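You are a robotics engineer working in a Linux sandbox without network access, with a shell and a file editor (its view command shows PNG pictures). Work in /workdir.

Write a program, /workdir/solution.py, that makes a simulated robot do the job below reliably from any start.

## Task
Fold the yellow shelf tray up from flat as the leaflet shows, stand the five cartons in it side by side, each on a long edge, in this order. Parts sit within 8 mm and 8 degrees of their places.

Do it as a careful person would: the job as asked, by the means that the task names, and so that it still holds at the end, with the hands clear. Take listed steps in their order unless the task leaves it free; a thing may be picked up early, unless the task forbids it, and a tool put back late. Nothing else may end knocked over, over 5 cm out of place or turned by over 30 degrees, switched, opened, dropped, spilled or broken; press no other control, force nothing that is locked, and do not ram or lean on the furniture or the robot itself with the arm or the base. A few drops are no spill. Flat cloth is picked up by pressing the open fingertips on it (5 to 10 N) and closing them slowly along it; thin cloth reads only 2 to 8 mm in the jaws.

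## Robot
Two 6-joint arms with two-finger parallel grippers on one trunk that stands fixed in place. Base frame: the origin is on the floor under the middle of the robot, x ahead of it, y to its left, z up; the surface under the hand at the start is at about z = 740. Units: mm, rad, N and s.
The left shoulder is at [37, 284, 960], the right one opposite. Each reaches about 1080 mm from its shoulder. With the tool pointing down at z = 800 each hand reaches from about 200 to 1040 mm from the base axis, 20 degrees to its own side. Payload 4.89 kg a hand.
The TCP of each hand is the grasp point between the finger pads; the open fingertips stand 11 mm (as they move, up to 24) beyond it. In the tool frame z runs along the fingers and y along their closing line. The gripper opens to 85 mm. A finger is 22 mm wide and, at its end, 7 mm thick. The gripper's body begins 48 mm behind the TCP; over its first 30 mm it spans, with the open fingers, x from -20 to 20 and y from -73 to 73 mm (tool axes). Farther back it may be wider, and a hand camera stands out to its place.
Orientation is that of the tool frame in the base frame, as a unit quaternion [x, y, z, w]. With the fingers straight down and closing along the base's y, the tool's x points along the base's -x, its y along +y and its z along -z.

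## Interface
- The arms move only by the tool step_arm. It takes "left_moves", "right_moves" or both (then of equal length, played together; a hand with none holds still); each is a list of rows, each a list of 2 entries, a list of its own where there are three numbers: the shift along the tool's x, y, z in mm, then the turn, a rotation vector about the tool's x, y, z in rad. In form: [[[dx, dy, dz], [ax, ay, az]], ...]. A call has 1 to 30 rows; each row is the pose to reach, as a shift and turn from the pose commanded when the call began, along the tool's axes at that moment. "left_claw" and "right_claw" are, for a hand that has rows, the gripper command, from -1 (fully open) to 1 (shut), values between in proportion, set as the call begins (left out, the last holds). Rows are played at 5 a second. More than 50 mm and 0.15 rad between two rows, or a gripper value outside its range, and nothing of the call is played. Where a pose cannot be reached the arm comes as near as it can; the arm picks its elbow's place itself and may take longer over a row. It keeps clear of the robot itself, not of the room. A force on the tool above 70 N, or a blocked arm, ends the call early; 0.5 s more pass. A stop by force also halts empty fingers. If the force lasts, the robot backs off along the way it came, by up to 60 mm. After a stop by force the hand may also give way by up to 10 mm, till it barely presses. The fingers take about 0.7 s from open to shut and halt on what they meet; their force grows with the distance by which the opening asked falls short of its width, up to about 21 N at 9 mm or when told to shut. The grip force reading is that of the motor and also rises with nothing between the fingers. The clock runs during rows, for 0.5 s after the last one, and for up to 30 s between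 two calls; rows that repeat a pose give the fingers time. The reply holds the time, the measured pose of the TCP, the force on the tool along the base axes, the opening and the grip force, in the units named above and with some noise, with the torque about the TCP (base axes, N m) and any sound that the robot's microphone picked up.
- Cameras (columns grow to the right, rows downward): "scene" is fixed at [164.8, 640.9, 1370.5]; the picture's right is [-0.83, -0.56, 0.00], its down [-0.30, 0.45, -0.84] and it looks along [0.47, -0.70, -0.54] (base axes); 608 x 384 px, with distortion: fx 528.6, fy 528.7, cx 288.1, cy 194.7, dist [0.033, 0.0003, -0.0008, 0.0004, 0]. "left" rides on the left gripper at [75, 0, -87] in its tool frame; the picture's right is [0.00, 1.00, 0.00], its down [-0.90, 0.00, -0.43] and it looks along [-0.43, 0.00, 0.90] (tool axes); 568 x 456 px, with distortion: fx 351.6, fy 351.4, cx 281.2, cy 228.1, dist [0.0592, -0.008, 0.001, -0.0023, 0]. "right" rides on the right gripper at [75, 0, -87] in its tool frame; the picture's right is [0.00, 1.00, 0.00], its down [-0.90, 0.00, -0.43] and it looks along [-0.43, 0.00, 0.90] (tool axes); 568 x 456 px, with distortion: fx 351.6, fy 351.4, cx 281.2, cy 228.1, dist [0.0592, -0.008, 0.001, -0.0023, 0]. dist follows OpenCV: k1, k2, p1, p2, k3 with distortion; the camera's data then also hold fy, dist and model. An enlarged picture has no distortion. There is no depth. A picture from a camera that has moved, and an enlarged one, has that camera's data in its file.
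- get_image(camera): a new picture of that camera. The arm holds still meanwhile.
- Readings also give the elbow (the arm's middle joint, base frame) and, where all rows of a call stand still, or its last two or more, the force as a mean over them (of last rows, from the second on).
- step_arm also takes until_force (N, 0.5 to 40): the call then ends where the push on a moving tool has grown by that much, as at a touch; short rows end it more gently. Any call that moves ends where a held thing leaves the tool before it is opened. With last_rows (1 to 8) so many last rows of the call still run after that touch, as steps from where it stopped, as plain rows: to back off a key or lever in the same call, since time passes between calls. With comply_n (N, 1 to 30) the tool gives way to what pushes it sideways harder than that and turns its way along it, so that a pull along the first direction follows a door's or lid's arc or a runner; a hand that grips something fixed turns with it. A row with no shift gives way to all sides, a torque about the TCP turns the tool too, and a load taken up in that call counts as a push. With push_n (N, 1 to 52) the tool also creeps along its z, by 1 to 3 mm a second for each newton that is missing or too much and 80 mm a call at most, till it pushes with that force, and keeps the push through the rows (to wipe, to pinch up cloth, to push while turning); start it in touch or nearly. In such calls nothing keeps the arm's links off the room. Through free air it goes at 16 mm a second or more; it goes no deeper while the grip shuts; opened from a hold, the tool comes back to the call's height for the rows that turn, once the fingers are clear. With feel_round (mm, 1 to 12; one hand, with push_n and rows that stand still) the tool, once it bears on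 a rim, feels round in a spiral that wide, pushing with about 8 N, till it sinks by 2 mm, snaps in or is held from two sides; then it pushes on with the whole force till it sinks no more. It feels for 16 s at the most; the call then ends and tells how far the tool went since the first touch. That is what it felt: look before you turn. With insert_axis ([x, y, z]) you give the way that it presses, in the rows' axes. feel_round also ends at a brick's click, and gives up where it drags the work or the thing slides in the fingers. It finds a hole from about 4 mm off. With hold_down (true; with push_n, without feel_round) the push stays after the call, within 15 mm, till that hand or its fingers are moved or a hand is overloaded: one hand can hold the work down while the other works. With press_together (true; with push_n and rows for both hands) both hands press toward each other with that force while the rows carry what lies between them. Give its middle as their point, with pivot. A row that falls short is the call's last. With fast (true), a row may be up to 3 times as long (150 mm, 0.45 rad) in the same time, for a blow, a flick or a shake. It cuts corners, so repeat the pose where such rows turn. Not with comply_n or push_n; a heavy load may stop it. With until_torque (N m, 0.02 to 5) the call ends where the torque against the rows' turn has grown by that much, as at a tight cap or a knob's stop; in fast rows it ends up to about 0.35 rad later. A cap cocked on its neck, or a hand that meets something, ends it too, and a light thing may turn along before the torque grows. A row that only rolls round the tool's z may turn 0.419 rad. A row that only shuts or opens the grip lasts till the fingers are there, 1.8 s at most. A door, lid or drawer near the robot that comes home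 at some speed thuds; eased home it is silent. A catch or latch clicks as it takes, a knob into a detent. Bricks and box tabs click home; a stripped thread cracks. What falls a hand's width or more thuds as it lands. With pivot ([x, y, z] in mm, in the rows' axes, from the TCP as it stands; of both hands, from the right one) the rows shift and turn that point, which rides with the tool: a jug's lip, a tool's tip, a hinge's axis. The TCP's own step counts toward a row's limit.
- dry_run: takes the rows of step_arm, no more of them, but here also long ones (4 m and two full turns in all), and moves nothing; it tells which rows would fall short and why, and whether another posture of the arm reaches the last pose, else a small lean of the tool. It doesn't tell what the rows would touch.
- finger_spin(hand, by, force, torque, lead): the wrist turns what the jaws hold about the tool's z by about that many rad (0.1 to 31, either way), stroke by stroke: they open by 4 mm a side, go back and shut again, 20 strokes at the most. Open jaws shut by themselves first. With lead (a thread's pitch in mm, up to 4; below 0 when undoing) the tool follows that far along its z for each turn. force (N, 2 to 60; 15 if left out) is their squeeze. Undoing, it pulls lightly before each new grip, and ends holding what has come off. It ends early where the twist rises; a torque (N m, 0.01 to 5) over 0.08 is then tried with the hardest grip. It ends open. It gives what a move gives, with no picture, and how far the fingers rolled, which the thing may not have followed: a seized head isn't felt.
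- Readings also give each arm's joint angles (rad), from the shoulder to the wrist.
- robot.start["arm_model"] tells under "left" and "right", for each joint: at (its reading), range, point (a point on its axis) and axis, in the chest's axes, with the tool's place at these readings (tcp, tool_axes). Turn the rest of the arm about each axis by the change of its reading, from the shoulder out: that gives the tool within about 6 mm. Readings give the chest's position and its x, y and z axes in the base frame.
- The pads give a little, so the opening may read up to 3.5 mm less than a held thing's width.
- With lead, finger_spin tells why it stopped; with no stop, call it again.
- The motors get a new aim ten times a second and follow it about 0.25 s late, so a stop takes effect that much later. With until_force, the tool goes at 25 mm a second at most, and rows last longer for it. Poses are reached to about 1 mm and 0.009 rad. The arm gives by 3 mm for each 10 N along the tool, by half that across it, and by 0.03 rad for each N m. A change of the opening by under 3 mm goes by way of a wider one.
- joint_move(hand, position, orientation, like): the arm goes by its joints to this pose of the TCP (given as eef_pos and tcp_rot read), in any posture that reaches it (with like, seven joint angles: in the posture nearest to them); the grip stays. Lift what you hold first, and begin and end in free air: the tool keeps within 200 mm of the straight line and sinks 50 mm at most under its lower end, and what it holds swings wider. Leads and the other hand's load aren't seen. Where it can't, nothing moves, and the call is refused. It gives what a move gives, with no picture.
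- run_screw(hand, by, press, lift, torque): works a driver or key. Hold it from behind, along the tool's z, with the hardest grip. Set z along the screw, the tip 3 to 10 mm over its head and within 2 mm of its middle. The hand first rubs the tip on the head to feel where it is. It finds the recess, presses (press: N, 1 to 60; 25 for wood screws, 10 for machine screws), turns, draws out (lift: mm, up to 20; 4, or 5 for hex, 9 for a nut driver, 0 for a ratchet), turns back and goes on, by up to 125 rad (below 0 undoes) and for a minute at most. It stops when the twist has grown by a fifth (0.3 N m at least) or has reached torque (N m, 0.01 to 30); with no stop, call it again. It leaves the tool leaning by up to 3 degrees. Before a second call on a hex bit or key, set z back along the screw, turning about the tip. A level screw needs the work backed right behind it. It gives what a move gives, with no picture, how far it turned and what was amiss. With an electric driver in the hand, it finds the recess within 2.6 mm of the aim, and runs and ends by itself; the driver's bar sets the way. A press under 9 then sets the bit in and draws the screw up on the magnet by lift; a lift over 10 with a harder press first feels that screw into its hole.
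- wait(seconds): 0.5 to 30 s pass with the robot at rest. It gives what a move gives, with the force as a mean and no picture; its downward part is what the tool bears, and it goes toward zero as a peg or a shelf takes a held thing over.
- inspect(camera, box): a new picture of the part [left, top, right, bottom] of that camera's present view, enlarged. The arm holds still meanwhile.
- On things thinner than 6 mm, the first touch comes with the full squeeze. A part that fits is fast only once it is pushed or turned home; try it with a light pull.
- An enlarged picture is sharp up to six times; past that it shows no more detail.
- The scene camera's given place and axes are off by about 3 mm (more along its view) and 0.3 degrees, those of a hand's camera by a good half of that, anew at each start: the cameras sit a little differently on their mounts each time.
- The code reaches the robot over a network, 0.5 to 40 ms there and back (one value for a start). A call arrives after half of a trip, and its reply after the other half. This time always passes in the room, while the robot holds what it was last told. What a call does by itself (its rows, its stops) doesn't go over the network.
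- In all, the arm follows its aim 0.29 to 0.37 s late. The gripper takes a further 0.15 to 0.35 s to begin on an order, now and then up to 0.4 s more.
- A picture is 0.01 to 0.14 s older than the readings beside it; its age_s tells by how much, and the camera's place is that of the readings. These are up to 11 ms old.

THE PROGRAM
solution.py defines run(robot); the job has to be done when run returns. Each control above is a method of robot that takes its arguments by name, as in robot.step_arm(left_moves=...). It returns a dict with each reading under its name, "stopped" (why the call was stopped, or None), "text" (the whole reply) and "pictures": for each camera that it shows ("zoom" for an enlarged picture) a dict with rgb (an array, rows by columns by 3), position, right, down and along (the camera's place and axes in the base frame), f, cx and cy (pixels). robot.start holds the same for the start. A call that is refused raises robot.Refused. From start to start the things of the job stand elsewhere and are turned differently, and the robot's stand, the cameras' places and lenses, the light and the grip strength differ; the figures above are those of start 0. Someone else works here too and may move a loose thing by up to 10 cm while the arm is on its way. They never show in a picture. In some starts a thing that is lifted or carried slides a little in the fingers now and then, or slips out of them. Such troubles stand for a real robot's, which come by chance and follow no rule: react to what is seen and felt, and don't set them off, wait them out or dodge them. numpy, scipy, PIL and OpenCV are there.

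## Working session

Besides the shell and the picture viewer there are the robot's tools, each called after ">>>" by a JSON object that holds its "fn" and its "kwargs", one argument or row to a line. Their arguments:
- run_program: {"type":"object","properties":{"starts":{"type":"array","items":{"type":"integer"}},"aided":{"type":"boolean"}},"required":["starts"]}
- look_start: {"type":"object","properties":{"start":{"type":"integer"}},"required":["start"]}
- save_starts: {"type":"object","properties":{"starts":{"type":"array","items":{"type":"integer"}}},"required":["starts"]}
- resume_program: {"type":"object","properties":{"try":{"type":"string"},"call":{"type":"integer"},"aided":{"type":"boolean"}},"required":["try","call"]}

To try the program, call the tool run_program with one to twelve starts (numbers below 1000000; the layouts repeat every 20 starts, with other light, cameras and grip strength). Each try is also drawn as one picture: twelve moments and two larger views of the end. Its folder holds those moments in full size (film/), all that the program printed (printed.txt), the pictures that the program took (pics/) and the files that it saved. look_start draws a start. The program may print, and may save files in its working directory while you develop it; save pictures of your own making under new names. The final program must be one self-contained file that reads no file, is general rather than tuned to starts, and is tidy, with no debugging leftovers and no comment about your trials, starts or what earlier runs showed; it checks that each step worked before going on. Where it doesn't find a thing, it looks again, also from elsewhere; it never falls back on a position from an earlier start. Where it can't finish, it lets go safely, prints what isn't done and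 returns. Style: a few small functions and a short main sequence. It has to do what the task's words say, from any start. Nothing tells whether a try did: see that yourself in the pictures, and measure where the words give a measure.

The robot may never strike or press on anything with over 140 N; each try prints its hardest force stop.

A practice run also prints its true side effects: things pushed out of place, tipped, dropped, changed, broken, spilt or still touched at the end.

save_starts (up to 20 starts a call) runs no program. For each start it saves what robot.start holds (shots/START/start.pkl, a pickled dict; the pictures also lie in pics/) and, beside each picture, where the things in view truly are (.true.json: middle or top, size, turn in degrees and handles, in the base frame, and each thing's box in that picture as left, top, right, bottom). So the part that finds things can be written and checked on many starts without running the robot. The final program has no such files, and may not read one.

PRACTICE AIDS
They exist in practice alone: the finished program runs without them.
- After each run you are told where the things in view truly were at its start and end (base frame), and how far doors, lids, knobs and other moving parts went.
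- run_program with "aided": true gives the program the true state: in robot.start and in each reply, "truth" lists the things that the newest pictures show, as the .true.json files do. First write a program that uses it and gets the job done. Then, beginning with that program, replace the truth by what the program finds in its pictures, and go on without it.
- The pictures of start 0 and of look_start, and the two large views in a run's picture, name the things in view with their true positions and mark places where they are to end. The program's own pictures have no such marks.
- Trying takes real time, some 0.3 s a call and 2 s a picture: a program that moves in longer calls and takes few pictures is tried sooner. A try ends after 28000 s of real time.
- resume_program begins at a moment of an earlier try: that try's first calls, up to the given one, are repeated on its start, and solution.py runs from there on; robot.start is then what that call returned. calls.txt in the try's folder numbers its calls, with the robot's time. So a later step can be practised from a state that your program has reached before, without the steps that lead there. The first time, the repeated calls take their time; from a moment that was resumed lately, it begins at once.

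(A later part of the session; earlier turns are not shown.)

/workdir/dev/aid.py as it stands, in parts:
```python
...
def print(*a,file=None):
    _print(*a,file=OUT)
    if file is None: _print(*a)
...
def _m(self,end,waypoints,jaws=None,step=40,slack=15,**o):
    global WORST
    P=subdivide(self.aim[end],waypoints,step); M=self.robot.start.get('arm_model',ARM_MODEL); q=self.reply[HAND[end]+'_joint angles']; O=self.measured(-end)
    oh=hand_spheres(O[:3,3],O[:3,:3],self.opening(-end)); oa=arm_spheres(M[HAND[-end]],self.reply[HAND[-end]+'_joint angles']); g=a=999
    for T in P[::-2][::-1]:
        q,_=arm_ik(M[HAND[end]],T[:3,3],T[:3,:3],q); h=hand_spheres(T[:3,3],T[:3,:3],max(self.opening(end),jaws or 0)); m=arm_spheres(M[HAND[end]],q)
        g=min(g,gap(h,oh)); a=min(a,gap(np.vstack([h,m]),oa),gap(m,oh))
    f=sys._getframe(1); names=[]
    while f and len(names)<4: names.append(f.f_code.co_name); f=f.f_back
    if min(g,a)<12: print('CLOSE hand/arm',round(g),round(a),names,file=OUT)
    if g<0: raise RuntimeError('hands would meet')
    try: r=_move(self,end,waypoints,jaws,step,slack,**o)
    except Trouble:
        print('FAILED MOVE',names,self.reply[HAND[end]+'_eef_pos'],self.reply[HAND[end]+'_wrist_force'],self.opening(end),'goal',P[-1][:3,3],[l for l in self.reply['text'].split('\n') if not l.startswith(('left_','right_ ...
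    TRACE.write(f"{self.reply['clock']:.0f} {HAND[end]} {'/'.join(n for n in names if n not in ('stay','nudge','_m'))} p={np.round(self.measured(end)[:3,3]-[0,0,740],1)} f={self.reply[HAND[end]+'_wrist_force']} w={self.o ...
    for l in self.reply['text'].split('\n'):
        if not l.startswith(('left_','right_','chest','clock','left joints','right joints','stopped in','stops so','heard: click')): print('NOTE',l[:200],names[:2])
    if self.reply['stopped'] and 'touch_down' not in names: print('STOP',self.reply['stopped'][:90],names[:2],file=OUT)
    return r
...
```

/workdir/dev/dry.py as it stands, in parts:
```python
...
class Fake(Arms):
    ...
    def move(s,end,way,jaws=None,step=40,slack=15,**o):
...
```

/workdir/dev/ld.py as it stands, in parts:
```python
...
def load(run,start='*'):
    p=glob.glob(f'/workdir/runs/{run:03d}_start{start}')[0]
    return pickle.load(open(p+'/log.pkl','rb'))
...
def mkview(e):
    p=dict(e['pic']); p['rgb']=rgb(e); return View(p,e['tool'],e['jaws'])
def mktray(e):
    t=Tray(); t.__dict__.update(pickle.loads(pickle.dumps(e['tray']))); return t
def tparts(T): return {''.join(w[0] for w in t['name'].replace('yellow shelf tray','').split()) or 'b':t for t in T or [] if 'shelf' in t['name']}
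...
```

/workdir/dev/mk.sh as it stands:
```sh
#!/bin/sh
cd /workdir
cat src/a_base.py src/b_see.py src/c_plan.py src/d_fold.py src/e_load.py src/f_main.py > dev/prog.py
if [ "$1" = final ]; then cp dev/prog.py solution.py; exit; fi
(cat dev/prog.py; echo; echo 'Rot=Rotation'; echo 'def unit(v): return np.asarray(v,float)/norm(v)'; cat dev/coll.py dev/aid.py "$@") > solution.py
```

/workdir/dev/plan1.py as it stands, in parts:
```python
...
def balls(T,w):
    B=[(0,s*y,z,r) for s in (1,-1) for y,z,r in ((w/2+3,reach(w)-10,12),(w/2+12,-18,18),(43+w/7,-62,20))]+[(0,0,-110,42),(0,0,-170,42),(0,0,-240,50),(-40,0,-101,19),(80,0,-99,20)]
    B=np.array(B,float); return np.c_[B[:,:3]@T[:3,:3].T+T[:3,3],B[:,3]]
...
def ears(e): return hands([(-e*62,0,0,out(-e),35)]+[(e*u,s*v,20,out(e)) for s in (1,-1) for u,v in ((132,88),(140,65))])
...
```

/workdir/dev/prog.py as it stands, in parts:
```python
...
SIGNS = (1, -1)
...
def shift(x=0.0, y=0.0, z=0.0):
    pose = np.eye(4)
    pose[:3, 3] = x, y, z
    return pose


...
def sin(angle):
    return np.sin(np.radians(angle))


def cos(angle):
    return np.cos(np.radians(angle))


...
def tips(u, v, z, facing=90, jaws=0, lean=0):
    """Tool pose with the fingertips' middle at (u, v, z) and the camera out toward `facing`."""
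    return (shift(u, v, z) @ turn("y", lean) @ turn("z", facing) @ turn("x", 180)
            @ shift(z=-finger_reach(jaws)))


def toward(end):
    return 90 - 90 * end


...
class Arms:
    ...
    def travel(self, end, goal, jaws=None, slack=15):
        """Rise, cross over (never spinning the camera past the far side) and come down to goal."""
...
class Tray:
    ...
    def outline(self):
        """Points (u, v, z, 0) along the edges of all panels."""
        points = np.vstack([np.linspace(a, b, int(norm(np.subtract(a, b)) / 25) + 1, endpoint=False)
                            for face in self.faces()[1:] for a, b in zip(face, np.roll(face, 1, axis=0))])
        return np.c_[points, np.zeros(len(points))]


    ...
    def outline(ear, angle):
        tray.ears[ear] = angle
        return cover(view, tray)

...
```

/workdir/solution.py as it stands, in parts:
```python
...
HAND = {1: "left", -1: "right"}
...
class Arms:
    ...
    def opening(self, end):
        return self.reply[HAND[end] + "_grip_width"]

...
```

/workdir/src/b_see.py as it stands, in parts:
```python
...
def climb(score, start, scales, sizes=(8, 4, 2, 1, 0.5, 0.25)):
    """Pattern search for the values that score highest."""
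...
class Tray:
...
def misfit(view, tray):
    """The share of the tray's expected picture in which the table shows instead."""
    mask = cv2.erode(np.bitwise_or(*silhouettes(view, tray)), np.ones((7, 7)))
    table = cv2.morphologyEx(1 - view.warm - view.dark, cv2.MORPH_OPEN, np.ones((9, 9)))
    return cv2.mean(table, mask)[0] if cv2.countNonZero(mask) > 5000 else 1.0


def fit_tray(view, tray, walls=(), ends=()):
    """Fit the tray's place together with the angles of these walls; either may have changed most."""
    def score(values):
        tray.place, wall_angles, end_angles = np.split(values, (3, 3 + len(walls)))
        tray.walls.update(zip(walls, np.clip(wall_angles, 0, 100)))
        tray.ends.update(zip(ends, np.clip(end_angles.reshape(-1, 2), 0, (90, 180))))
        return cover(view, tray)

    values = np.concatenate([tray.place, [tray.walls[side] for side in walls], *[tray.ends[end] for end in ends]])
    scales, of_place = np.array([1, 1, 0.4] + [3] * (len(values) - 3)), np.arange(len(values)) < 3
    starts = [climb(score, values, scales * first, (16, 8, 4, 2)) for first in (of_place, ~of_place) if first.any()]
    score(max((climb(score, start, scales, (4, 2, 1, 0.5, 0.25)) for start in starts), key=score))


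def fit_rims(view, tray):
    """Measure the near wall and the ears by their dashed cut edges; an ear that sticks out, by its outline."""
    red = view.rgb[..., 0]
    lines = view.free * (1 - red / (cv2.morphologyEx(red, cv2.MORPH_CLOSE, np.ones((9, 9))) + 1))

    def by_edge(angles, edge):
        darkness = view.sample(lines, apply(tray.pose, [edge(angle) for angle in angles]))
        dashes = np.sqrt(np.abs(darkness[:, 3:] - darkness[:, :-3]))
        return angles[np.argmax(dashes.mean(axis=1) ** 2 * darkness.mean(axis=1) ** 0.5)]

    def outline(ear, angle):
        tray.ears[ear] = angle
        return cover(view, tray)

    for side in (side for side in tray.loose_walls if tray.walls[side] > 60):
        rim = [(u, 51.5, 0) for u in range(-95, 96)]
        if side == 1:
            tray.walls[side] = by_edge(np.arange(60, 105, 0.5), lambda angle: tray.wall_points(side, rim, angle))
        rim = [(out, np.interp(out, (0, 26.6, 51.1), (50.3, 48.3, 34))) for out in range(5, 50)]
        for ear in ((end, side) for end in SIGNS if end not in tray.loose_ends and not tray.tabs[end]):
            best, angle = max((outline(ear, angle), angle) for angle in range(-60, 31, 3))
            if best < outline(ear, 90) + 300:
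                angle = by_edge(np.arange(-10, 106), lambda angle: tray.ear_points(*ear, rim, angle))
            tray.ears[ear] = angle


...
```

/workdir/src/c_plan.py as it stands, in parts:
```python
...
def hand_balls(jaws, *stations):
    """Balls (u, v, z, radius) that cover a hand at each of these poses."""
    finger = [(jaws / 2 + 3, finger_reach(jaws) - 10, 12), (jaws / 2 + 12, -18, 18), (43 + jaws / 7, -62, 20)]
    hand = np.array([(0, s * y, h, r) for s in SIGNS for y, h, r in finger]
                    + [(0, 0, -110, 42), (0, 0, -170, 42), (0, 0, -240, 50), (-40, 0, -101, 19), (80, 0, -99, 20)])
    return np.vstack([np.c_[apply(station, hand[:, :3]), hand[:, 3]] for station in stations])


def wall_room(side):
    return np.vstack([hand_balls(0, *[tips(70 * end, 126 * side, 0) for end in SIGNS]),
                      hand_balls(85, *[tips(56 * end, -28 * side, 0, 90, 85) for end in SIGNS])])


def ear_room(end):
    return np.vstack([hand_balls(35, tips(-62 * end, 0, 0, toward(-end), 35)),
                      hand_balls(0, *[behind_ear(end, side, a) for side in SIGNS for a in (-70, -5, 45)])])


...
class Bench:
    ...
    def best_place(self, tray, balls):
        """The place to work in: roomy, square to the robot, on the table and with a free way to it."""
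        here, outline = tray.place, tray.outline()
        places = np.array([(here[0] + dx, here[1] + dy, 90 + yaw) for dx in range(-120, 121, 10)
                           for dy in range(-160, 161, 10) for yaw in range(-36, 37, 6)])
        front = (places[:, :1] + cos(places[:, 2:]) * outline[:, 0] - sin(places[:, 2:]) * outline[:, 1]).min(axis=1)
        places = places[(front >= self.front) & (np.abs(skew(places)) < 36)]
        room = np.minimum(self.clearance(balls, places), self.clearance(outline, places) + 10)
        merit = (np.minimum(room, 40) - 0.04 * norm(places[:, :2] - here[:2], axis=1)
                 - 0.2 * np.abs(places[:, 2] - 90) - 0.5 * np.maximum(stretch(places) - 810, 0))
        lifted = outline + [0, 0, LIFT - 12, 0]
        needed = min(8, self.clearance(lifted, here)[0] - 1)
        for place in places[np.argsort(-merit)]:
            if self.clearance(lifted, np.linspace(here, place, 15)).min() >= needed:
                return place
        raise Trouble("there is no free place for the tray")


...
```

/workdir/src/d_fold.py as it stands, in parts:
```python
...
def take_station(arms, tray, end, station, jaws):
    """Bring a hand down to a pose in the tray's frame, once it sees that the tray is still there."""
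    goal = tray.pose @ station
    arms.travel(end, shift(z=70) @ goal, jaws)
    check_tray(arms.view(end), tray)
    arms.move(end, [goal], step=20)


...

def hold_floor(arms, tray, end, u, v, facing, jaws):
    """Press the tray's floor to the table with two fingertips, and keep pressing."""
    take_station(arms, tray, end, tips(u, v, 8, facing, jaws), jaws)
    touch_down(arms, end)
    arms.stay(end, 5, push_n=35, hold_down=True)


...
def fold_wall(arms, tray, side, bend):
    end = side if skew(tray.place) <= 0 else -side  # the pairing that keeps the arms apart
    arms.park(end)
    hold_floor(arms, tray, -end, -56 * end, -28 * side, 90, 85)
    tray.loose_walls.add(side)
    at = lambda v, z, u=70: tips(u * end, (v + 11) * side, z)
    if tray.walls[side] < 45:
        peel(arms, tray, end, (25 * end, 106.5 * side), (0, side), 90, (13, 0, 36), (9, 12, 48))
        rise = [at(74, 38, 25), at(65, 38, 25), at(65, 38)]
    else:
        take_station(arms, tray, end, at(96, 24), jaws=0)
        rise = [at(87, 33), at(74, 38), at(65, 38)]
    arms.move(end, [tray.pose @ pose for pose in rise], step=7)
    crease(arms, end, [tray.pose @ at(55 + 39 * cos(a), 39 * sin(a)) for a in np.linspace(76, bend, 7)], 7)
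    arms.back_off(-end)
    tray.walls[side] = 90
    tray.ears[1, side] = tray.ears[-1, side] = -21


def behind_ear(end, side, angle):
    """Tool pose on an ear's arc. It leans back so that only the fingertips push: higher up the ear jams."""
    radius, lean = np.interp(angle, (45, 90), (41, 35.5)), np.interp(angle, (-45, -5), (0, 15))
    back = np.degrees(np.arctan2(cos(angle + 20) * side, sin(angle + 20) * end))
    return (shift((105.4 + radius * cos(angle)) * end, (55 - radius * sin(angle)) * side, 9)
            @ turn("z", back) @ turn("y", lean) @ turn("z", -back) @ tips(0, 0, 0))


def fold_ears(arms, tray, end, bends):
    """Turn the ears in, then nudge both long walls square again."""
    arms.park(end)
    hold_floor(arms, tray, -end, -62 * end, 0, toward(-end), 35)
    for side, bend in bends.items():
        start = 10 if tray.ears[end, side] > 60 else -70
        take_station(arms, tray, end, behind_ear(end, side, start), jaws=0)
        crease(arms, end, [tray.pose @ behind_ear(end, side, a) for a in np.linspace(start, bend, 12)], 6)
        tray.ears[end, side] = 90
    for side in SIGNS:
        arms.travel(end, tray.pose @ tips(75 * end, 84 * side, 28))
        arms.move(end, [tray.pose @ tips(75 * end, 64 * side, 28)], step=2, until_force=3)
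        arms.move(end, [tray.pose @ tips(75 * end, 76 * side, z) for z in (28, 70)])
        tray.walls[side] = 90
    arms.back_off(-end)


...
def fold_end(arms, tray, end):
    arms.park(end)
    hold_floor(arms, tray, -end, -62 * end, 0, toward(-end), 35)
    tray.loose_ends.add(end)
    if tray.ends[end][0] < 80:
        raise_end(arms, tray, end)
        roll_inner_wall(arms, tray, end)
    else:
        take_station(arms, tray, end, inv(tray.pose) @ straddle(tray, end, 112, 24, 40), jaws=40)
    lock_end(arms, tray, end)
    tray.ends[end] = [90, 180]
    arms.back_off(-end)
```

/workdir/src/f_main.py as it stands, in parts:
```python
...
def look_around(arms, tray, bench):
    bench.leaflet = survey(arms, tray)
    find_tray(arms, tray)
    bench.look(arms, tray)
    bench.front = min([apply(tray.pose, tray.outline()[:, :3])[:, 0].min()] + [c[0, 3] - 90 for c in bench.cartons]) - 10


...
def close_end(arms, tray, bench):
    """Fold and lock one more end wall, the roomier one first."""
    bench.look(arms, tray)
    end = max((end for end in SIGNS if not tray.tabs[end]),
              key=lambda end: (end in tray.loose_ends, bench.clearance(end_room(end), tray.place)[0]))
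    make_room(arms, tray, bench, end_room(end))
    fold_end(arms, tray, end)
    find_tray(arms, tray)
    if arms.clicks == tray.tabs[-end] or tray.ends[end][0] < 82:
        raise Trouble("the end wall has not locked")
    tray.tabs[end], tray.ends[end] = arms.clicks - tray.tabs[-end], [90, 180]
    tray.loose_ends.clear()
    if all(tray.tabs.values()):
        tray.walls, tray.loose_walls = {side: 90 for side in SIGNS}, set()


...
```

View /workdir/dev/o.png

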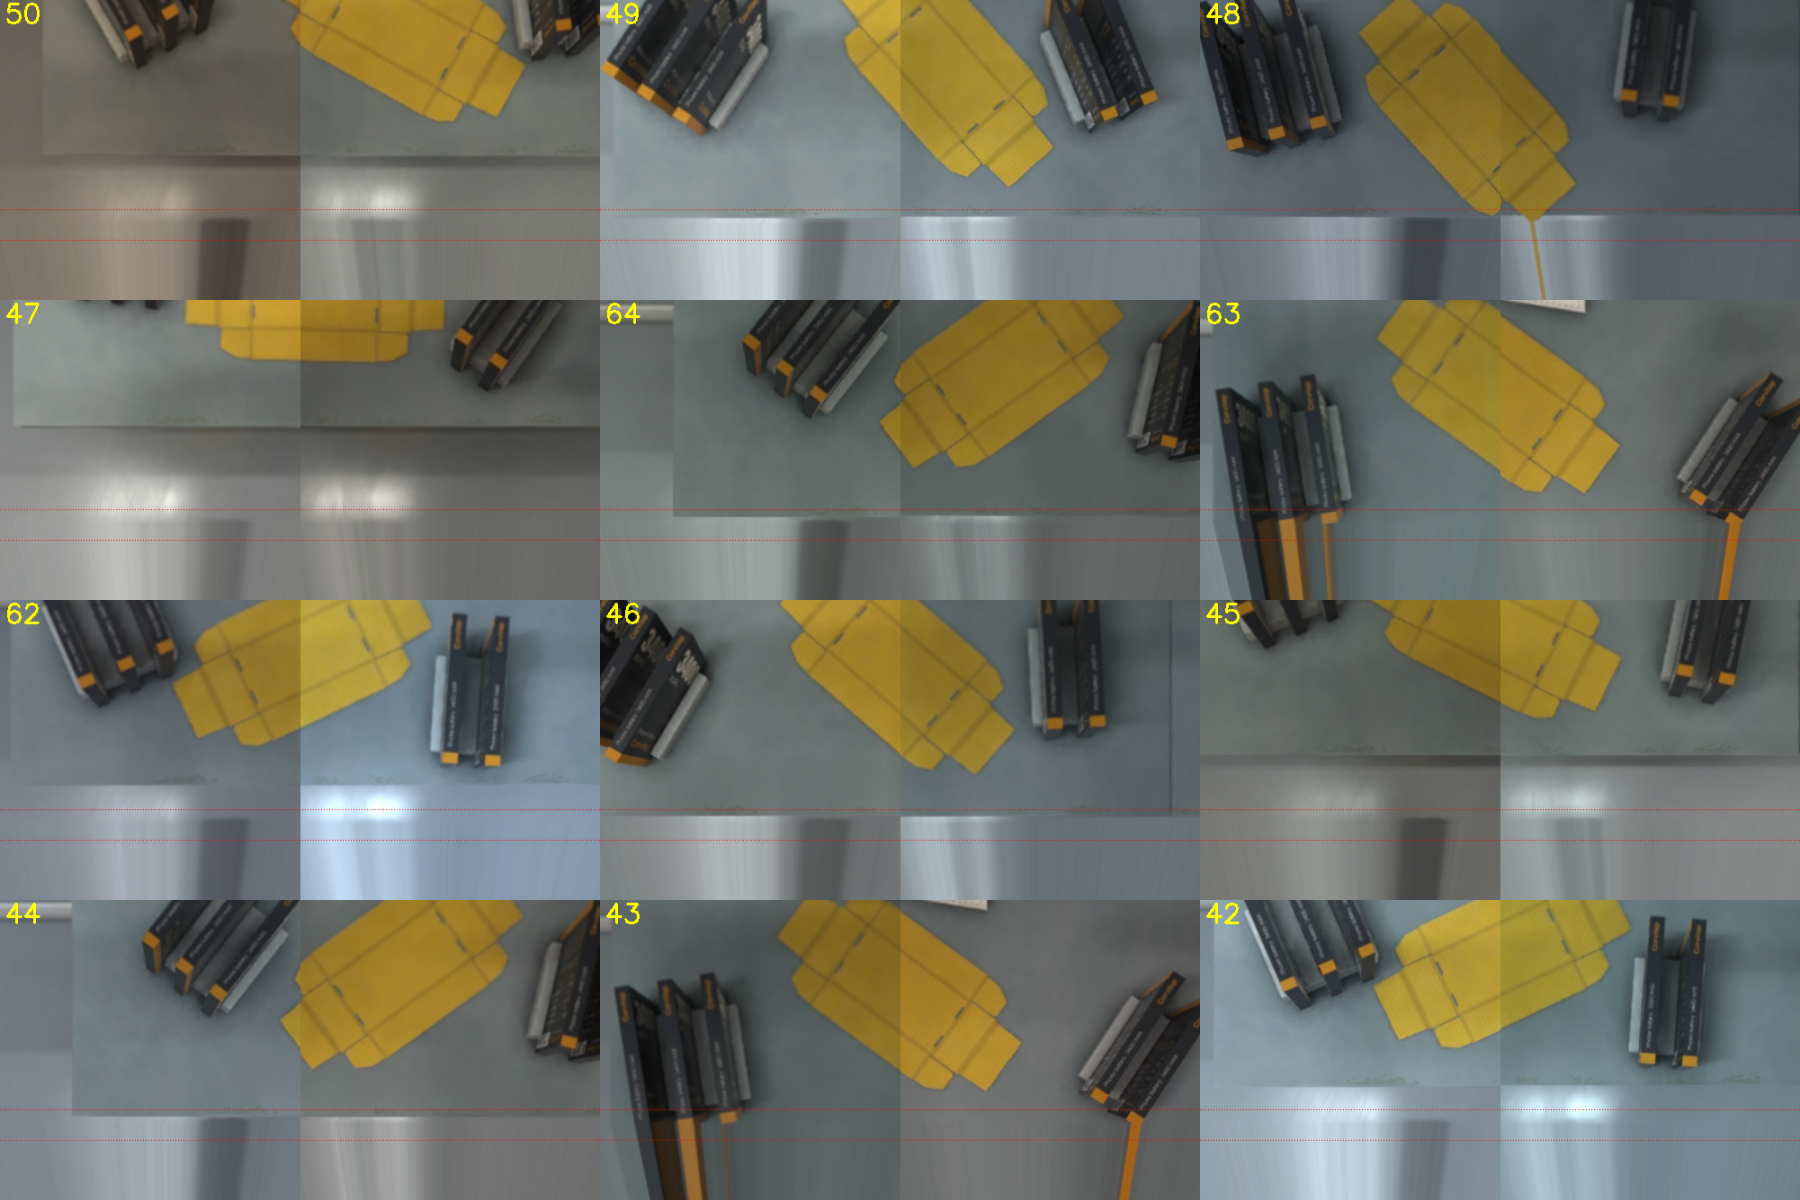

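```bash
cd /workdir; cat dev/dry.py; python - <<'E'
p='src/c_plan.py'; s=open(p).read()
s=s.replace('''        front = (places[:, :1] + cos(places[:, 2:]) * outline[:, 0] - sin(places[:, 2:]) * outline[:, 1]).min(axis=1)
''','''        u, v, _, margin = np.vstack([outline, balls[balls[:, 2] < 15] + (0, 0, 0, 23)]).T  # fingertips need the table
        front = (places[:, :1] + cos(places[:, 2:]) * u - sin(places[:, 2:]) * v - margin).min(axis=1)
''')
open(p,'w').write(s)
E
dev/mk.sh; cd dev; OMP_NUM_THREADS=1 python dry.py | cut -c1-200
```

```text
import sys,json; sys.path.insert(0,'/workdir/dev')
import prog; from prog import *
from lay import layout
Rot=Rotation
def unit(v): return np.asarray(v,float)/norm(v)
exec(open('/workdir/dev/coll.py').read())
M={h:{k:np.array(v) for k,v in m.items()} for h,m in ARM_MODEL.items()}
LEAF=json.load(open('/workdir/dev/leaf.json')); LEAF['13']=[0.1,790]
class Fake(Arms):
    def __init__(s,cartons,leaf):
        s.q={1:np.array([0.171,0.185,0,1.658,1.845,1.571,0.171]),-1:np.array([0.129,-0.03,0,1.765,1.735,1.571,0.129])}
        s.aim={1:shift(585,193,1030)@turn('y',180),-1:shift(512,-226,1079)@turn('y',180)}; s.w={1:85,-1:85}; s.clicks=0
        s.home={e:on_table(*np.mean([c[:2,3] for c in cs],0),180) for e,cs in cartons.items()}; s.holding={1:None,-1:None}
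        s.b=Bench(); s.b.leaflet=leaf; s.b.cartons=sum(cartons.values(),[]); s.worst={}
    def measured(s,end): return s.aim[end]
    def opening(s,end): return s.w[end] or 6.5
    def call(s,*a,**k): pass
    def view(s,end): pass
    def grip(s,end,a,b,thing): s.w[end]=0; s.holding[end]=thing
    def move(s,end,way,jaws=None,step=40,slack=15,**o):
        if jaws is not None: s.w[end]=jaws; s.holding[end]=None
        if 'until_force' in o and step==2.5: way=[shift(z=-8)@s.aim[end]]
        O=s.aim[-end]; oh=hand_spheres(O[:3,3],O[:3,:3],s.w[-end]); oa=arm_spheres(M[HAND[-end]],s.q[-end])
        P=subdivide(s.aim[end],way,30); f=sys._getframe(1); names=[]
        while f and f.f_code.co_name not in('raise_wall','turn_ears','close_end','one'): names.append(f.f_code.co_name); f=f.f_back
        for T in P[::-3][::-1]:
            s.q[end],e=arm_ik(M[HAND[end]],T[:3,3],T[:3,:3],s.q[end]); h=hand_spheres(T[:3,3],T[:3,:3],s.w[end])[::2]; m=arm_spheres(M[HAND[end]],s.q[end])
            R=M[HAND[end]]['range']; lim=np.degrees(np.delete(np.minimum(s.q[end]-R[:,0],R[:,1]-s.q[end]),2).min())
            vals=dict(hand=gap(h,oh[::2]),arm=min(gap(np.vstack([h,m]),oa),gap(m,oh[::2])),bench=s.b.clearance(np.vstack([h,m])-[0,0,740,0],np.zeros(3))[0],ik=-e,lim=lim)
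            for k,v in vals.items():
                if v<s.worst.get(k,(1e9,))[0]: s.worst[k]=(round(v),names[-1][:11] if names else '',s.tag)
        s.aim[end]=P[-1]; return 'until_force' not in o
def fake_find(arms,tray):
    end=1 if tray.place[1]>0 else -1
    arms.park(-end); arms.hover(end,tray.pose,260,facing=90)
prog.find_tray=fake_find; prog.check_tray=lambda *a:None; Bench.look=lambda *a:None
_lock=prog.lock_end
def lock(arms,*a): _lock(arms,*a); arms.clicks+=2
prog.lock_end=lock
_carry=prog.carry_tray
def carry(arms,tray,place): arms.moves.append((arms.tag,*map(int,place))); _carry(arms,tray,place)
prog.carry_tray=carry
def one(s,dx=(0,0,0)):
    t,cs=layout(s); C=[shift(x,y,855)@turn('z',np.degrees(a)+180) for x,y,a in cs]
    arms=Fake({1:C[:3],-1:C[3:]},LEAF[str(s)][::-1]); b=arms.b; tray=Tray(); tray.place=np.array([t[0],t[1],np.degrees(t[2])])+dx; arms.moves=[]; arms.tag=0
    b.front=min([apply(tray.pose,tray.outline()[:,:3])[:,0].min()]+[c[0,3]-90 for c in b.cartons])-10
    err=''
    for arms.tag,k in enumerate(list(STEPS)[1:7]):
        try: STEPS[k][0](arms,tray,b,*STEPS[k][1:])
        except Trouble as e: err=f'{k}: {e}'; break
    W=arms.worst
    print(s,*[f'{k}{W[k]}' for k,t in (('hand',6),('arm',30),('bench',18),('ik',-1),('lim',5)) if W[k][0]<t],arms.moves,err,flush=True)
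if __name__=='__main__':
    from multiprocessing import Pool
    Pool(2).map(one,[int(a) for a in sys.argv[1:]] or range(20),1)
1 [(5, 449, -16, 90)] 
0 [(1, 551, -39, 90)] 
3 [(1, 498, 3, 90), (5, 508, -47, 90)] 
2 [(2, 625, -43, 114), (3, 705, 17, 66), (5, 715, 27, 90)] 
5 [] 
4 [(1, 596, -168, 108), (2, 496, -148, 90), (4, 526, -148, 108), (5, 486, -58, 90)] 
6 [(1, 559, 35, 90), (4, 489, 35, 90), (5, 489, 95, 90)] 
7 [(4, 696, -24, 108), (5, 676, -94, 90)] 
9 [(1, 523, -6, 90), (4, 483, -26, 90), (5, 483, 24, 90)] 
8 [(1, 509, 25, 66), (3, 409, 45, 96), (5, 399, 45, 90)] 
10 [(3, 592, -101, 90), (4, 552, -111, 90)] 
11 arm(27, 'fold_ears', 3) bench(15, 'fold_end', 4) [(2, 666, 87, 90), (3, 666, 97, 66), (5, 646, 137, 96)] 
12 [(1, 726, -83, 96), (4, 696, -83, 114), (5, 656, -123, 66)] 
13 [(3, 568, -38, 90), (4, 648, -58, 90), (5, 668, -28, 90)] 
14 [(1, 654, -13, 90), (4, 724, -23, 90), (5, 714, 47, 90)] 
15 [(2, 489, -29, 90), (5, 489, -79, 90)] 
16 [(4, 692, 64, 90), (5, 672, -26, 90)] 
17 [(3, 531, -89, 90), (4, 471, -79, 90), (5, 451, -139, 90)] 
18 bench(15, 'fold_end', 4) [(5, 572, -140, 90)] 
19 bench(15, 'fold_ears', 3) [(2, 665, -35, 96), (4, 725, -25, 90)] 
```

```bash
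cd /workdir; python - <<'E'
p='src/c_plan.py'; s=open(p).read()
s=s.replace('''        u, v, _, margin = np.vstack([outline, balls[balls[:, 2] < 15] + (0, 0, 0, 23)]).T  # fingertips need the table
''','''        u, v, _, margin = np.vstack([outline, balls[balls[:, 2] < 15]]).T  # fingertips need the table too
''')
open(p,'w').write(s)
p='src/f_main.py'; s=open(p).read()
s=s.replace("for c in bench.cartons]) - 10","for c in bench.cartons]) + 15")
open(p,'w').write(s)
E
sed -i 's/for c in b.cartons\])-10/for c in b.cartons])+15/' dev/dry.py; dev/mk.sh; cd dev; OMP_NUM_THREADS=1 python dry.py | cut -c1-200
```

```text
1 [(5, 449, -16, 90)] 
0 [(1, 551, -39, 90)] 
3 [(1, 498, 3, 90), (5, 508, -47, 90)] 
2 [(2, 625, -43, 114), (3, 705, 17, 66), (5, 715, 27, 90)] 
5 [] 
4 arm(28, 'fold_ears', 2) [(1, 596, -168, 108), (2, 556, -168, 108), (3, 546, -148, 102), (4, 556, -158, 108), (5, 526, -78, 96)] 
6 [(1, 559, 35, 90), (4, 489, 35, 90), (5, 489, 95, 90)] 
7 [(4, 696, -24, 108), (5, 676, -94, 90)] 
8 bench(17, 'fold_end', 4) [(1, 509, 25, 66), (3, 439, 45, 102), (5, 409, 65, 90)] 
9 [(1, 523, -6, 90), (4, 483, -26, 90), (5, 483, 24, 90)] 
10 [(3, 592, -101, 90), (4, 652, -111, 66)] 
11 arm(27, 'fold_ears', 3) bench(15, 'fold_end', 4) [(2, 666, 87, 90), (3, 666, 97, 66), (5, 646, 137, 96)] 
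12 [(1, 726, -93, 90), (4, 716, -93, 114), (5, 696, -83, 54)] 
13 [(3, 568, -38, 90), (4, 648, -58, 90), (5, 668, -28, 90)] 
14 [(1, 654, -13, 90), (4, 724, -23, 90), (5, 714, 47, 90)] 
15 [(2, 519, -19, 90), (5, 519, -89, 90)] 
16 [(4, 692, 64, 90), (5, 672, -26, 90)] 
17 [(3, 531, -89, 90), (4, 501, -79, 84), (5, 521, -149, 90)] 
18 bench(15, 'fold_end', 4) [(5, 572, -140, 90)] 
19 bench(15, 'fold_ears', 3) [(2, 665, -35, 96), (4, 725, -25, 90)] 
```

```bash
cd /workdir; python - <<'E'
p='src/d_fold.py'; s=open(p).read()
s=s.replace('''def hold_floor(arms, tray, end, u, v, facing, jaws):
    """Press the tray's floor to the table with two fingertips, and keep pressing."""
    take_station(arms, tray, end, tips(u, v, 8, facing, jaws), jaws)
''','''def hold_floor(arms, tray, end, side=None):
    """Press the tray's floor to the table, and keep pressing. Half open fingers would buckle."""
    jaws = 85 if side else 0
    take_station(arms, tray, end, shift(z=8) @ floor_hold(end, side), jaws)
''')
s=s.replace("hold_floor(arms, tray, -end, -56 * end, -28 * side, 90, 85)","hold_floor(arms, tray, -end, side)")
s=s.replace("hold_floor(arms, tray, -end, -62 * end, 0, toward(-end), 35)","hold_floor(arms, tray, -end)")
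s=s.replace('''def fold_ears(arms, tray, end, bends):
    """Turn the ears in, then nudge both long walls square again."""
''','''def square_walls(arms, tray, end):
    for side in SIGNS:
        arms.travel(end, tray.pose @ tips(65 * end, 84 * side, 28), jaws=0)
        arms.move(end, [tray.pose @ tips(65 * end, 64 * side, 28)], step=2, until_force=3)
        arms.move(end, [tray.pose @ tips(65 * end, 76 * side, z) for z in (28, 70)])
        tray.walls[side] = 90


def fold_ears(arms, tray, end, bends):
''')
s=s.replace('''        tray.ears[end, side] = 90
    for side in SIGNS:
        arms.travel(end, tray.pose @ tips(75 * end, 84 * side, 28))
        arms.move(end, [tray.pose @ tips(75 * end, 64 * side, 28)], step=2, until_force=3)
        arms.move(end, [tray.pose @ tips(75 * end, 76 * side, z) for z in (28, 70)])
        tray.walls[side] = 90
''','''        tray.ears[end, side] = 90
    square_walls(arms, tray, end)
''')
s=s.replace('''    tray.loose_ends.add(end)
''','''    if min(tray.walls.values()) < 84:
        square_walls(arms, tray, end)
    tray.loose_ends.add(end)
''')
open(p,'w').write(s)
p='src/c_plan.py'; s=open(p).read()
s=s.replace('''def wall_room(side):''','''def floor_hold(end, side=None):
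    """Where a hand holds the floor: open, away from the long wall of this side, or else shut, near its end."""
    return tips(56 * end, -28 * side, 0, 90, 85) if side else tips(62 * end, 0, 0, toward(end))


def wall_room(side):''')
s=s.replace("hand_balls(85, *[tips(56 * end, -28 * side, 0, 90, 85) for end in SIGNS])","hand_balls(85, *[floor_hold(end, side) for end in SIGNS])")
s=s.replace('''    return np.vstack([hand_balls(35, tips(-62 * end, 0, 0, toward(-end), 35)),
                      hand_balls(0, *[behind_ear(end, side, a) for side in SIGNS for a in (-70, -5, 45)])])
''','''    return hand_balls(0, floor_hold(-end), *[behind_ear(end, side, a) for side in SIGNS for a in (-70, -5, 45)])
''')
s=s.replace('''    return np.vstack([hand_balls(35, tips(-62 * end, 0, 0, toward(-end), 35)),
                      hand_balls(0, tips(234 * end, 0, 0, toward(-end))),
''','''    return np.vstack([hand_balls(0, floor_hold(-end), tips(234 * end, 0, 0, toward(-end))),
''')
open(p,'w').write(s)
p='src/b_see.py'; s=open(p).read()
old=s[s.index('    starts = [climb(score, values, scales * first'):s.index('def fit_rims')]
new='''    starts = [climb(score, values, scales * of_place, (16, 8, 4, 2))]
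    if walls:
        shapes = itertools.product(range(0, 91, 15), range(0, 181, 30)) if ends else ()
        values = max([values] + [np.r_[values[:-2], shape] for shape in shapes], key=score)
        starts.append(climb(score, values, scales * ~of_place, (16, 8, 4, 2)))
    score(max((climb(score, start, scales, (4, 2, 1, 0.5, 0.25)) for start in starts), key=score))


'''
s=s.replace(old,new)
open(p,'w').write(s)
E
dev/mk.sh; cd dev; cat > t1.py <<'E'
from ld import *
for run,st,idx in ((41,49,(40,44,48)),):
  L=load(run,st)
  for i in idx:
    e=L[i]; v=mkview(e); t=mktray(e); t0=time.time(); fit_tray(v,t,t.loose_walls,t.loose_ends); fit_rims(v,t)
    print(t.place,t.walls,t.ends,t.ears,misfit(v,t),time.time()-t0)
for p in sorted(glob.glob('/workdir/runs/0[34][0-9]_start*')):
    try: L=pickle.load(open(p+'/log.pkl','rb'))
    except Exception: continue
    for e in L:
        if e['label']=='find_tray' and e['tray']['loose_ends'] and p[-11:]!='041_start49':
            v=mkview(e); t=mktray(e); k=list(t.loose_ends)[0]; fit_tray(v,t,t.loose_walls,t.loose_ends); P=tparts(e['truth'])
            print(p[-11:],t.ends[k],round(misfit(v,t),3),' '.join(f"{k}={t['now']:.0f}" for k,t in sorted(P.items()) if k[1:] in('ow','iw','wt')))
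E
OMP_NUM_THREADS=1 python t1.py;  OMP_NUM_THREADS=1 python dry.py | grep "[a-z]"
```

```text
[481.4 -23.5  89.7] {1: np.float64(72.0), -1: np.float64(0.0)} {1: array([ 43.5, 131.2]), -1: [0.0, 0.0]} {(1, 1): np.int64(92), (1, -1): np.int64(88), (-1, 1): np.int64(92), (-1, -1): np.int64(87)} 0.031738221043398206 1.9992284774780273
[484.8 -24.   88.9] {1: np.float64(68.5), -1: np.float64(78.0)} {1: array([ 37.5, 180. ]), -1: [0.0, 0.0]} {(1, 1): np.int64(92), (1, -1): np.int64(88), (-1, 1): np.int64(92), (-1, -1): np.int64(89)} 0.0011543733377658253 1.8458526134490967
[483.7 -24.   89.2] {1: np.float64(69.0), -1: np.float64(77.25)} {1: array([ 39., 180.]), -1: [0.0, 0.0]} {(1, 1): np.int64(92), (1, -1): np.int64(88), (-1, 1): np.int64(93), (-1, -1): np.int64(90)} 0.0010132652652243422 1.7493927478790283
034_start40 [ 3.8 15. ] 0.0 low=0 lwt=-0 row=4 rwt=8
034_start40 [ 90.  178.5] 0.0 low=0 riw=92 row=90 rwt=88
034_start40 [ 88.5 180. ] 0.0 liw=92 low=90 lwt=89 riw=92 row=90 rwt=88
034_start41 [52.5 93.8] 0.0 liw=29 low=52 lwt=64 row=0
034_start41 [54.  92.2] 0.0 liw=29 low=52 lwt=64 row=0
034_start41 [ 89.2 180. ] 0.0 liw=91 low=90 lwt=89 row=0
034_start41 [ 87.8 168. ] 0.0 liw=91 low=90 lwt=89 riw=92 row=90 rwt=88
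038_start43 [ 0.8 13.5] 0.001 low=0 lwt=-0 row=0 rwt=-0
038_start43 [85.5 89.2] 0.0 liw=92 low=90 lwt=88 row=0
038_start43 [86.2 84.8] 0.0 liw=92 low=90 lwt=88 riw=91 row=90 rwt=89
038_start45 [ 87.8 180. ] 0.0 liw=91 low=90 lwt=89 row=0
038_start45 [ 89.2 180. ] 0.0 liw=91 low=90 lwt=89 riw=93 row=90 rwt=88
039_start46 [ 90. 165.] 0.0 low=1 riw=91 row=90 rwt=89
039_start46 [ 87. 171.] 0.0 liw=92 low=90 lwt=88 riw=91 row=90 rwt=89
039_start62 [ 90. 180.] 0.006 low=0 lwt=-0 riw=91 row=90 rwt=89
039_start62 [ 84.  176.2] 0.001 liw=93 low=90 lwt=87 riw=91 row=90 rwt=89
039_start63 [ 89.2 102. ] 0.001 low=0 riw=92 row=90 rwt=89
039_start63 [ 86.2 180. ] 0.0 liw=90 low=90 lwt=90 riw=91 row=90 rwt=88
039_start64 [ 89.2 112.5] 0.0 low=0 riw=91 row=90 rwt=89
039_start64 [ 87.8 109.5] 0.0 liw=92 low=90 lwt=89 riw=91 row=90 rwt=89
041_start47 [89.2 83.2] 0.0 low=0 riw=91 row=90 rwt=89
041_start47 [ 89.2 180. ] 0.0 liw=92 low=90 lwt=88 riw=91 row=90 rwt=89
041_start50 [ 89.2 174. ] 0.0 liw=93 low=90 lwt=88 row=0 rwt=-0
041_start50 [ 88.5 180. ] 0.0 liw=92 low=90 lwt=87 riw=92 row=90 rwt=89
1 arm(27, 'fold_ears', 2) [(5, 449, -16, 90)] 
0 arm(27, 'fold_ears', 2) [(1, 551, -39, 90)] 
3 arm(27, 'fold_ears', 2) [(1, 498, 3, 90), (5, 508, -47, 90)] 
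2 arm(26, 'fold_ears', 2) [(2, 625, -43, 114), (3, 705, 17, 66), (5, 715, 27, 90)] 
5 arm(26, 'fold_ears', 3) [] 
4 arm(20, 'fold_ears', 2) [(1, 596, -168, 108), (2, 556, -168, 108), (3, 546, -148, 102), (4, 556, -158, 108), (5, 526, -78, 96)] 
6 arm(27, 'fold_ears', 2) [(1, 559, 35, 90), (4, 489, 35, 90), (5, 489, 95, 90)] 
7 arm(27, 'fold_ears', 2) [(4, 696, -24, 108), (5, 676, -94, 90)] 
8 arm(27, 'fold_ears', 2) bench(17, 'fold_end', 4) [(1, 509, 25, 66), (3, 439, 45, 102), (5, 419, 75, 90)] 
9 arm(27, 'fold_ears', 2) [(1, 523, -6, 90), (4, 483, -26, 90), (5, 483, 24, 90)] 
10 arm(27, 'fold_ears', 2) [(3, 592, -101, 90), (4, 652, -111, 66)] 
11 arm(19, 'fold_ears', 3) bench(15, 'fold_end', 4) [(2, 666, 87, 90), (3, 666, 97, 66), (5, 646, 137, 96)] 
12 arm(27, 'fold_ears', 2) [(1, 726, -93, 90), (4, 716, -93, 114), (5, 696, -83, 54)] 
13 arm(27, 'fold_ears', 2) [(3, 568, -38, 90), (4, 648, -58, 90), (5, 668, -28, 90)] 
14 arm(27, 'fold_ears', 2) [(1, 654, -13, 90), (4, 724, -23, 90), (5, 714, 47, 90)] 
15 arm(27, 'fold_ears', 2) [(2, 519, -19, 90), (5, 519, -89, 90)] 
16 arm(23, 'fold_ears', 3) [(4, 692, 64, 90), (5, 672, -26, 90)] 
17 arm(27, 'fold_ears', 2) [(3, 531, -89, 90), (4, 501, -79, 84), (5, 521, -149, 90)] 
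18 arm(27, 'fold_ears', 2) bench(15, 'fold_end', 4) [(5, 572, -140, 90)] 
19 arm(27, 'fold_ears', 2) bench(15, 'fold_ears', 3) [(2, 665, -35, 96), (4, 725, -25, 90)] 
```

```bash
cd /workdir; sed -i 's/tips(65 \* end/tips(75 * end/' src/d_fold.py; python - <<'E'
p='src/b_see.py'; s=open(p).read()
old=s[s.index('    if walls:\n        shapes'):s.index('    score(max((climb')]
new='''    if ends:
        shapes = itertools.product(range(0, 91, 15), range(0, 181, 30))
        starts.append(max((np.r_[values[:-2], shape] for shape in shapes), key=score))
    elif walls:
        starts.append(climb(score, values, scales * ~of_place, (16, 8, 4, 2)))
'''
s=s.replace(old,new)
open(p,'w').write(s)
E
dev/mk.sh; cd dev; OMP_NUM_THREADS=1 python t1.py | cut -c1-120
```

```text
[482.4 -23.5  89.6] {1: np.float64(71.0), -1: np.float64(75.75)} {1: array([ 42., 165.]), -1: [0.0, 0.0]} {(1, 1): np.in
[484.8 -24.   88.9] {1: np.float64(68.5), -1: np.float64(78.0)} {1: array([ 37.5, 180. ]), -1: [0.0, 0.0]} {(1, 1): np.i
[483.7 -24.   89.2] {1: np.float64(69.0), -1: np.float64(77.25)} {1: array([ 39., 180.]), -1: [0.0, 0.0]} {(1, 1): np.in
034_start40 [ 3.8 15. ] 0.0 low=0 lwt=-0 row=4 rwt=8
034_start40 [ 90.  178.5] 0.0 low=0 riw=92 row=90 rwt=88
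034_start40 [ 88.5 180. ] 0.0 liw=92 low=90 lwt=89 riw=92 row=90 rwt=88
034_start41 [51. 96.] 0.0 liw=29 low=52 lwt=64 row=0
034_start41 [54.  92.2] 0.0 liw=29 low=52 lwt=64 row=0
034_start41 [ 89.2 180. ] 0.0 liw=91 low=90 lwt=89 row=0
034_start41 [ 88.5 180. ] 0.0 liw=91 low=90 lwt=89 riw=92 row=90 rwt=88
038_start43 [ 0.8 13.5] 0.001 low=0 lwt=-0 row=0 rwt=-0
038_start43 [ 87.8 180. ] 0.0 liw=92 low=90 lwt=88 row=0
038_start43 [86.2 84.8] 0.0 liw=92 low=90 lwt=88 riw=91 row=90 rwt=89
038_start45 [ 87.8 180. ] 0.0 liw=91 low=90 lwt=89 row=0
038_start45 [ 89.2 180. ] 0.0 liw=91 low=90 lwt=89 riw=93 row=90 rwt=88
039_start46 [ 90. 165.] 0.0 low=1 riw=91 row=90 rwt=89
039_start46 [ 87. 171.] 0.0 liw=92 low=90 lwt=88 riw=91 row=90 rwt=89
039_start62 [ 90. 180.] 0.006 low=0 lwt=-0 riw=91 row=90 rwt=89
039_start62 [ 84.  176.2] 0.001 liw=93 low=90 lwt=87 riw=91 row=90 rwt=89
039_start63 [ 89.2 102. ] 0.001 low=0 riw=92 row=90 rwt=89
039_start63 [ 86.2 180. ] 0.0 liw=90 low=90 lwt=90 riw=91 row=90 rwt=88
039_start64 [ 89.2 112.5] 0.0 low=0 riw=91 row=90 rwt=89
039_start64 [87.8 96.8] 0.0 liw=92 low=90 lwt=89 riw=91 row=90 rwt=89
041_start47 [ 90.  179.2] 0.0 low=0 riw=91 row=90 rwt=89
041_start47 [ 89.2 180. ] 0.0 liw=92 low=90 lwt=88 riw=91 row=90 rwt=89
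041_start50 [ 89.2 174. ] 0.0 liw=93 low=90 lwt=88 row=0 rwt=-0
041_start50 [ 88.5 180. ] 0.0 liw=92 low=90 lwt=87 riw=92 row=90 rwt=89
```

```bash
cd /workdir; sed -i 's/tray.ends\[end\]\[0\] < 82/tray.ends[end][0] < 72/' src/f_main.py; sed -i 's/tray.ends\[end\]\[0\] < 80/tray.ends[end][0] < 72/' src/d_fold.py; python - <<'E'
p='dev/aid.py'; s=open(p).read()
s=s.replace('''c={self.clicks} g={self.reply[HAND[end]+'_grasp_force']}''','''c={self.clicks} g={self.reply[HAND[end]+'_grasp_force']} ow={self.opening(-end)}''')
open(p,'w').write(s)
E
dev/mk.sh; grep -c "< 72" solution.py
```

```text
2
```

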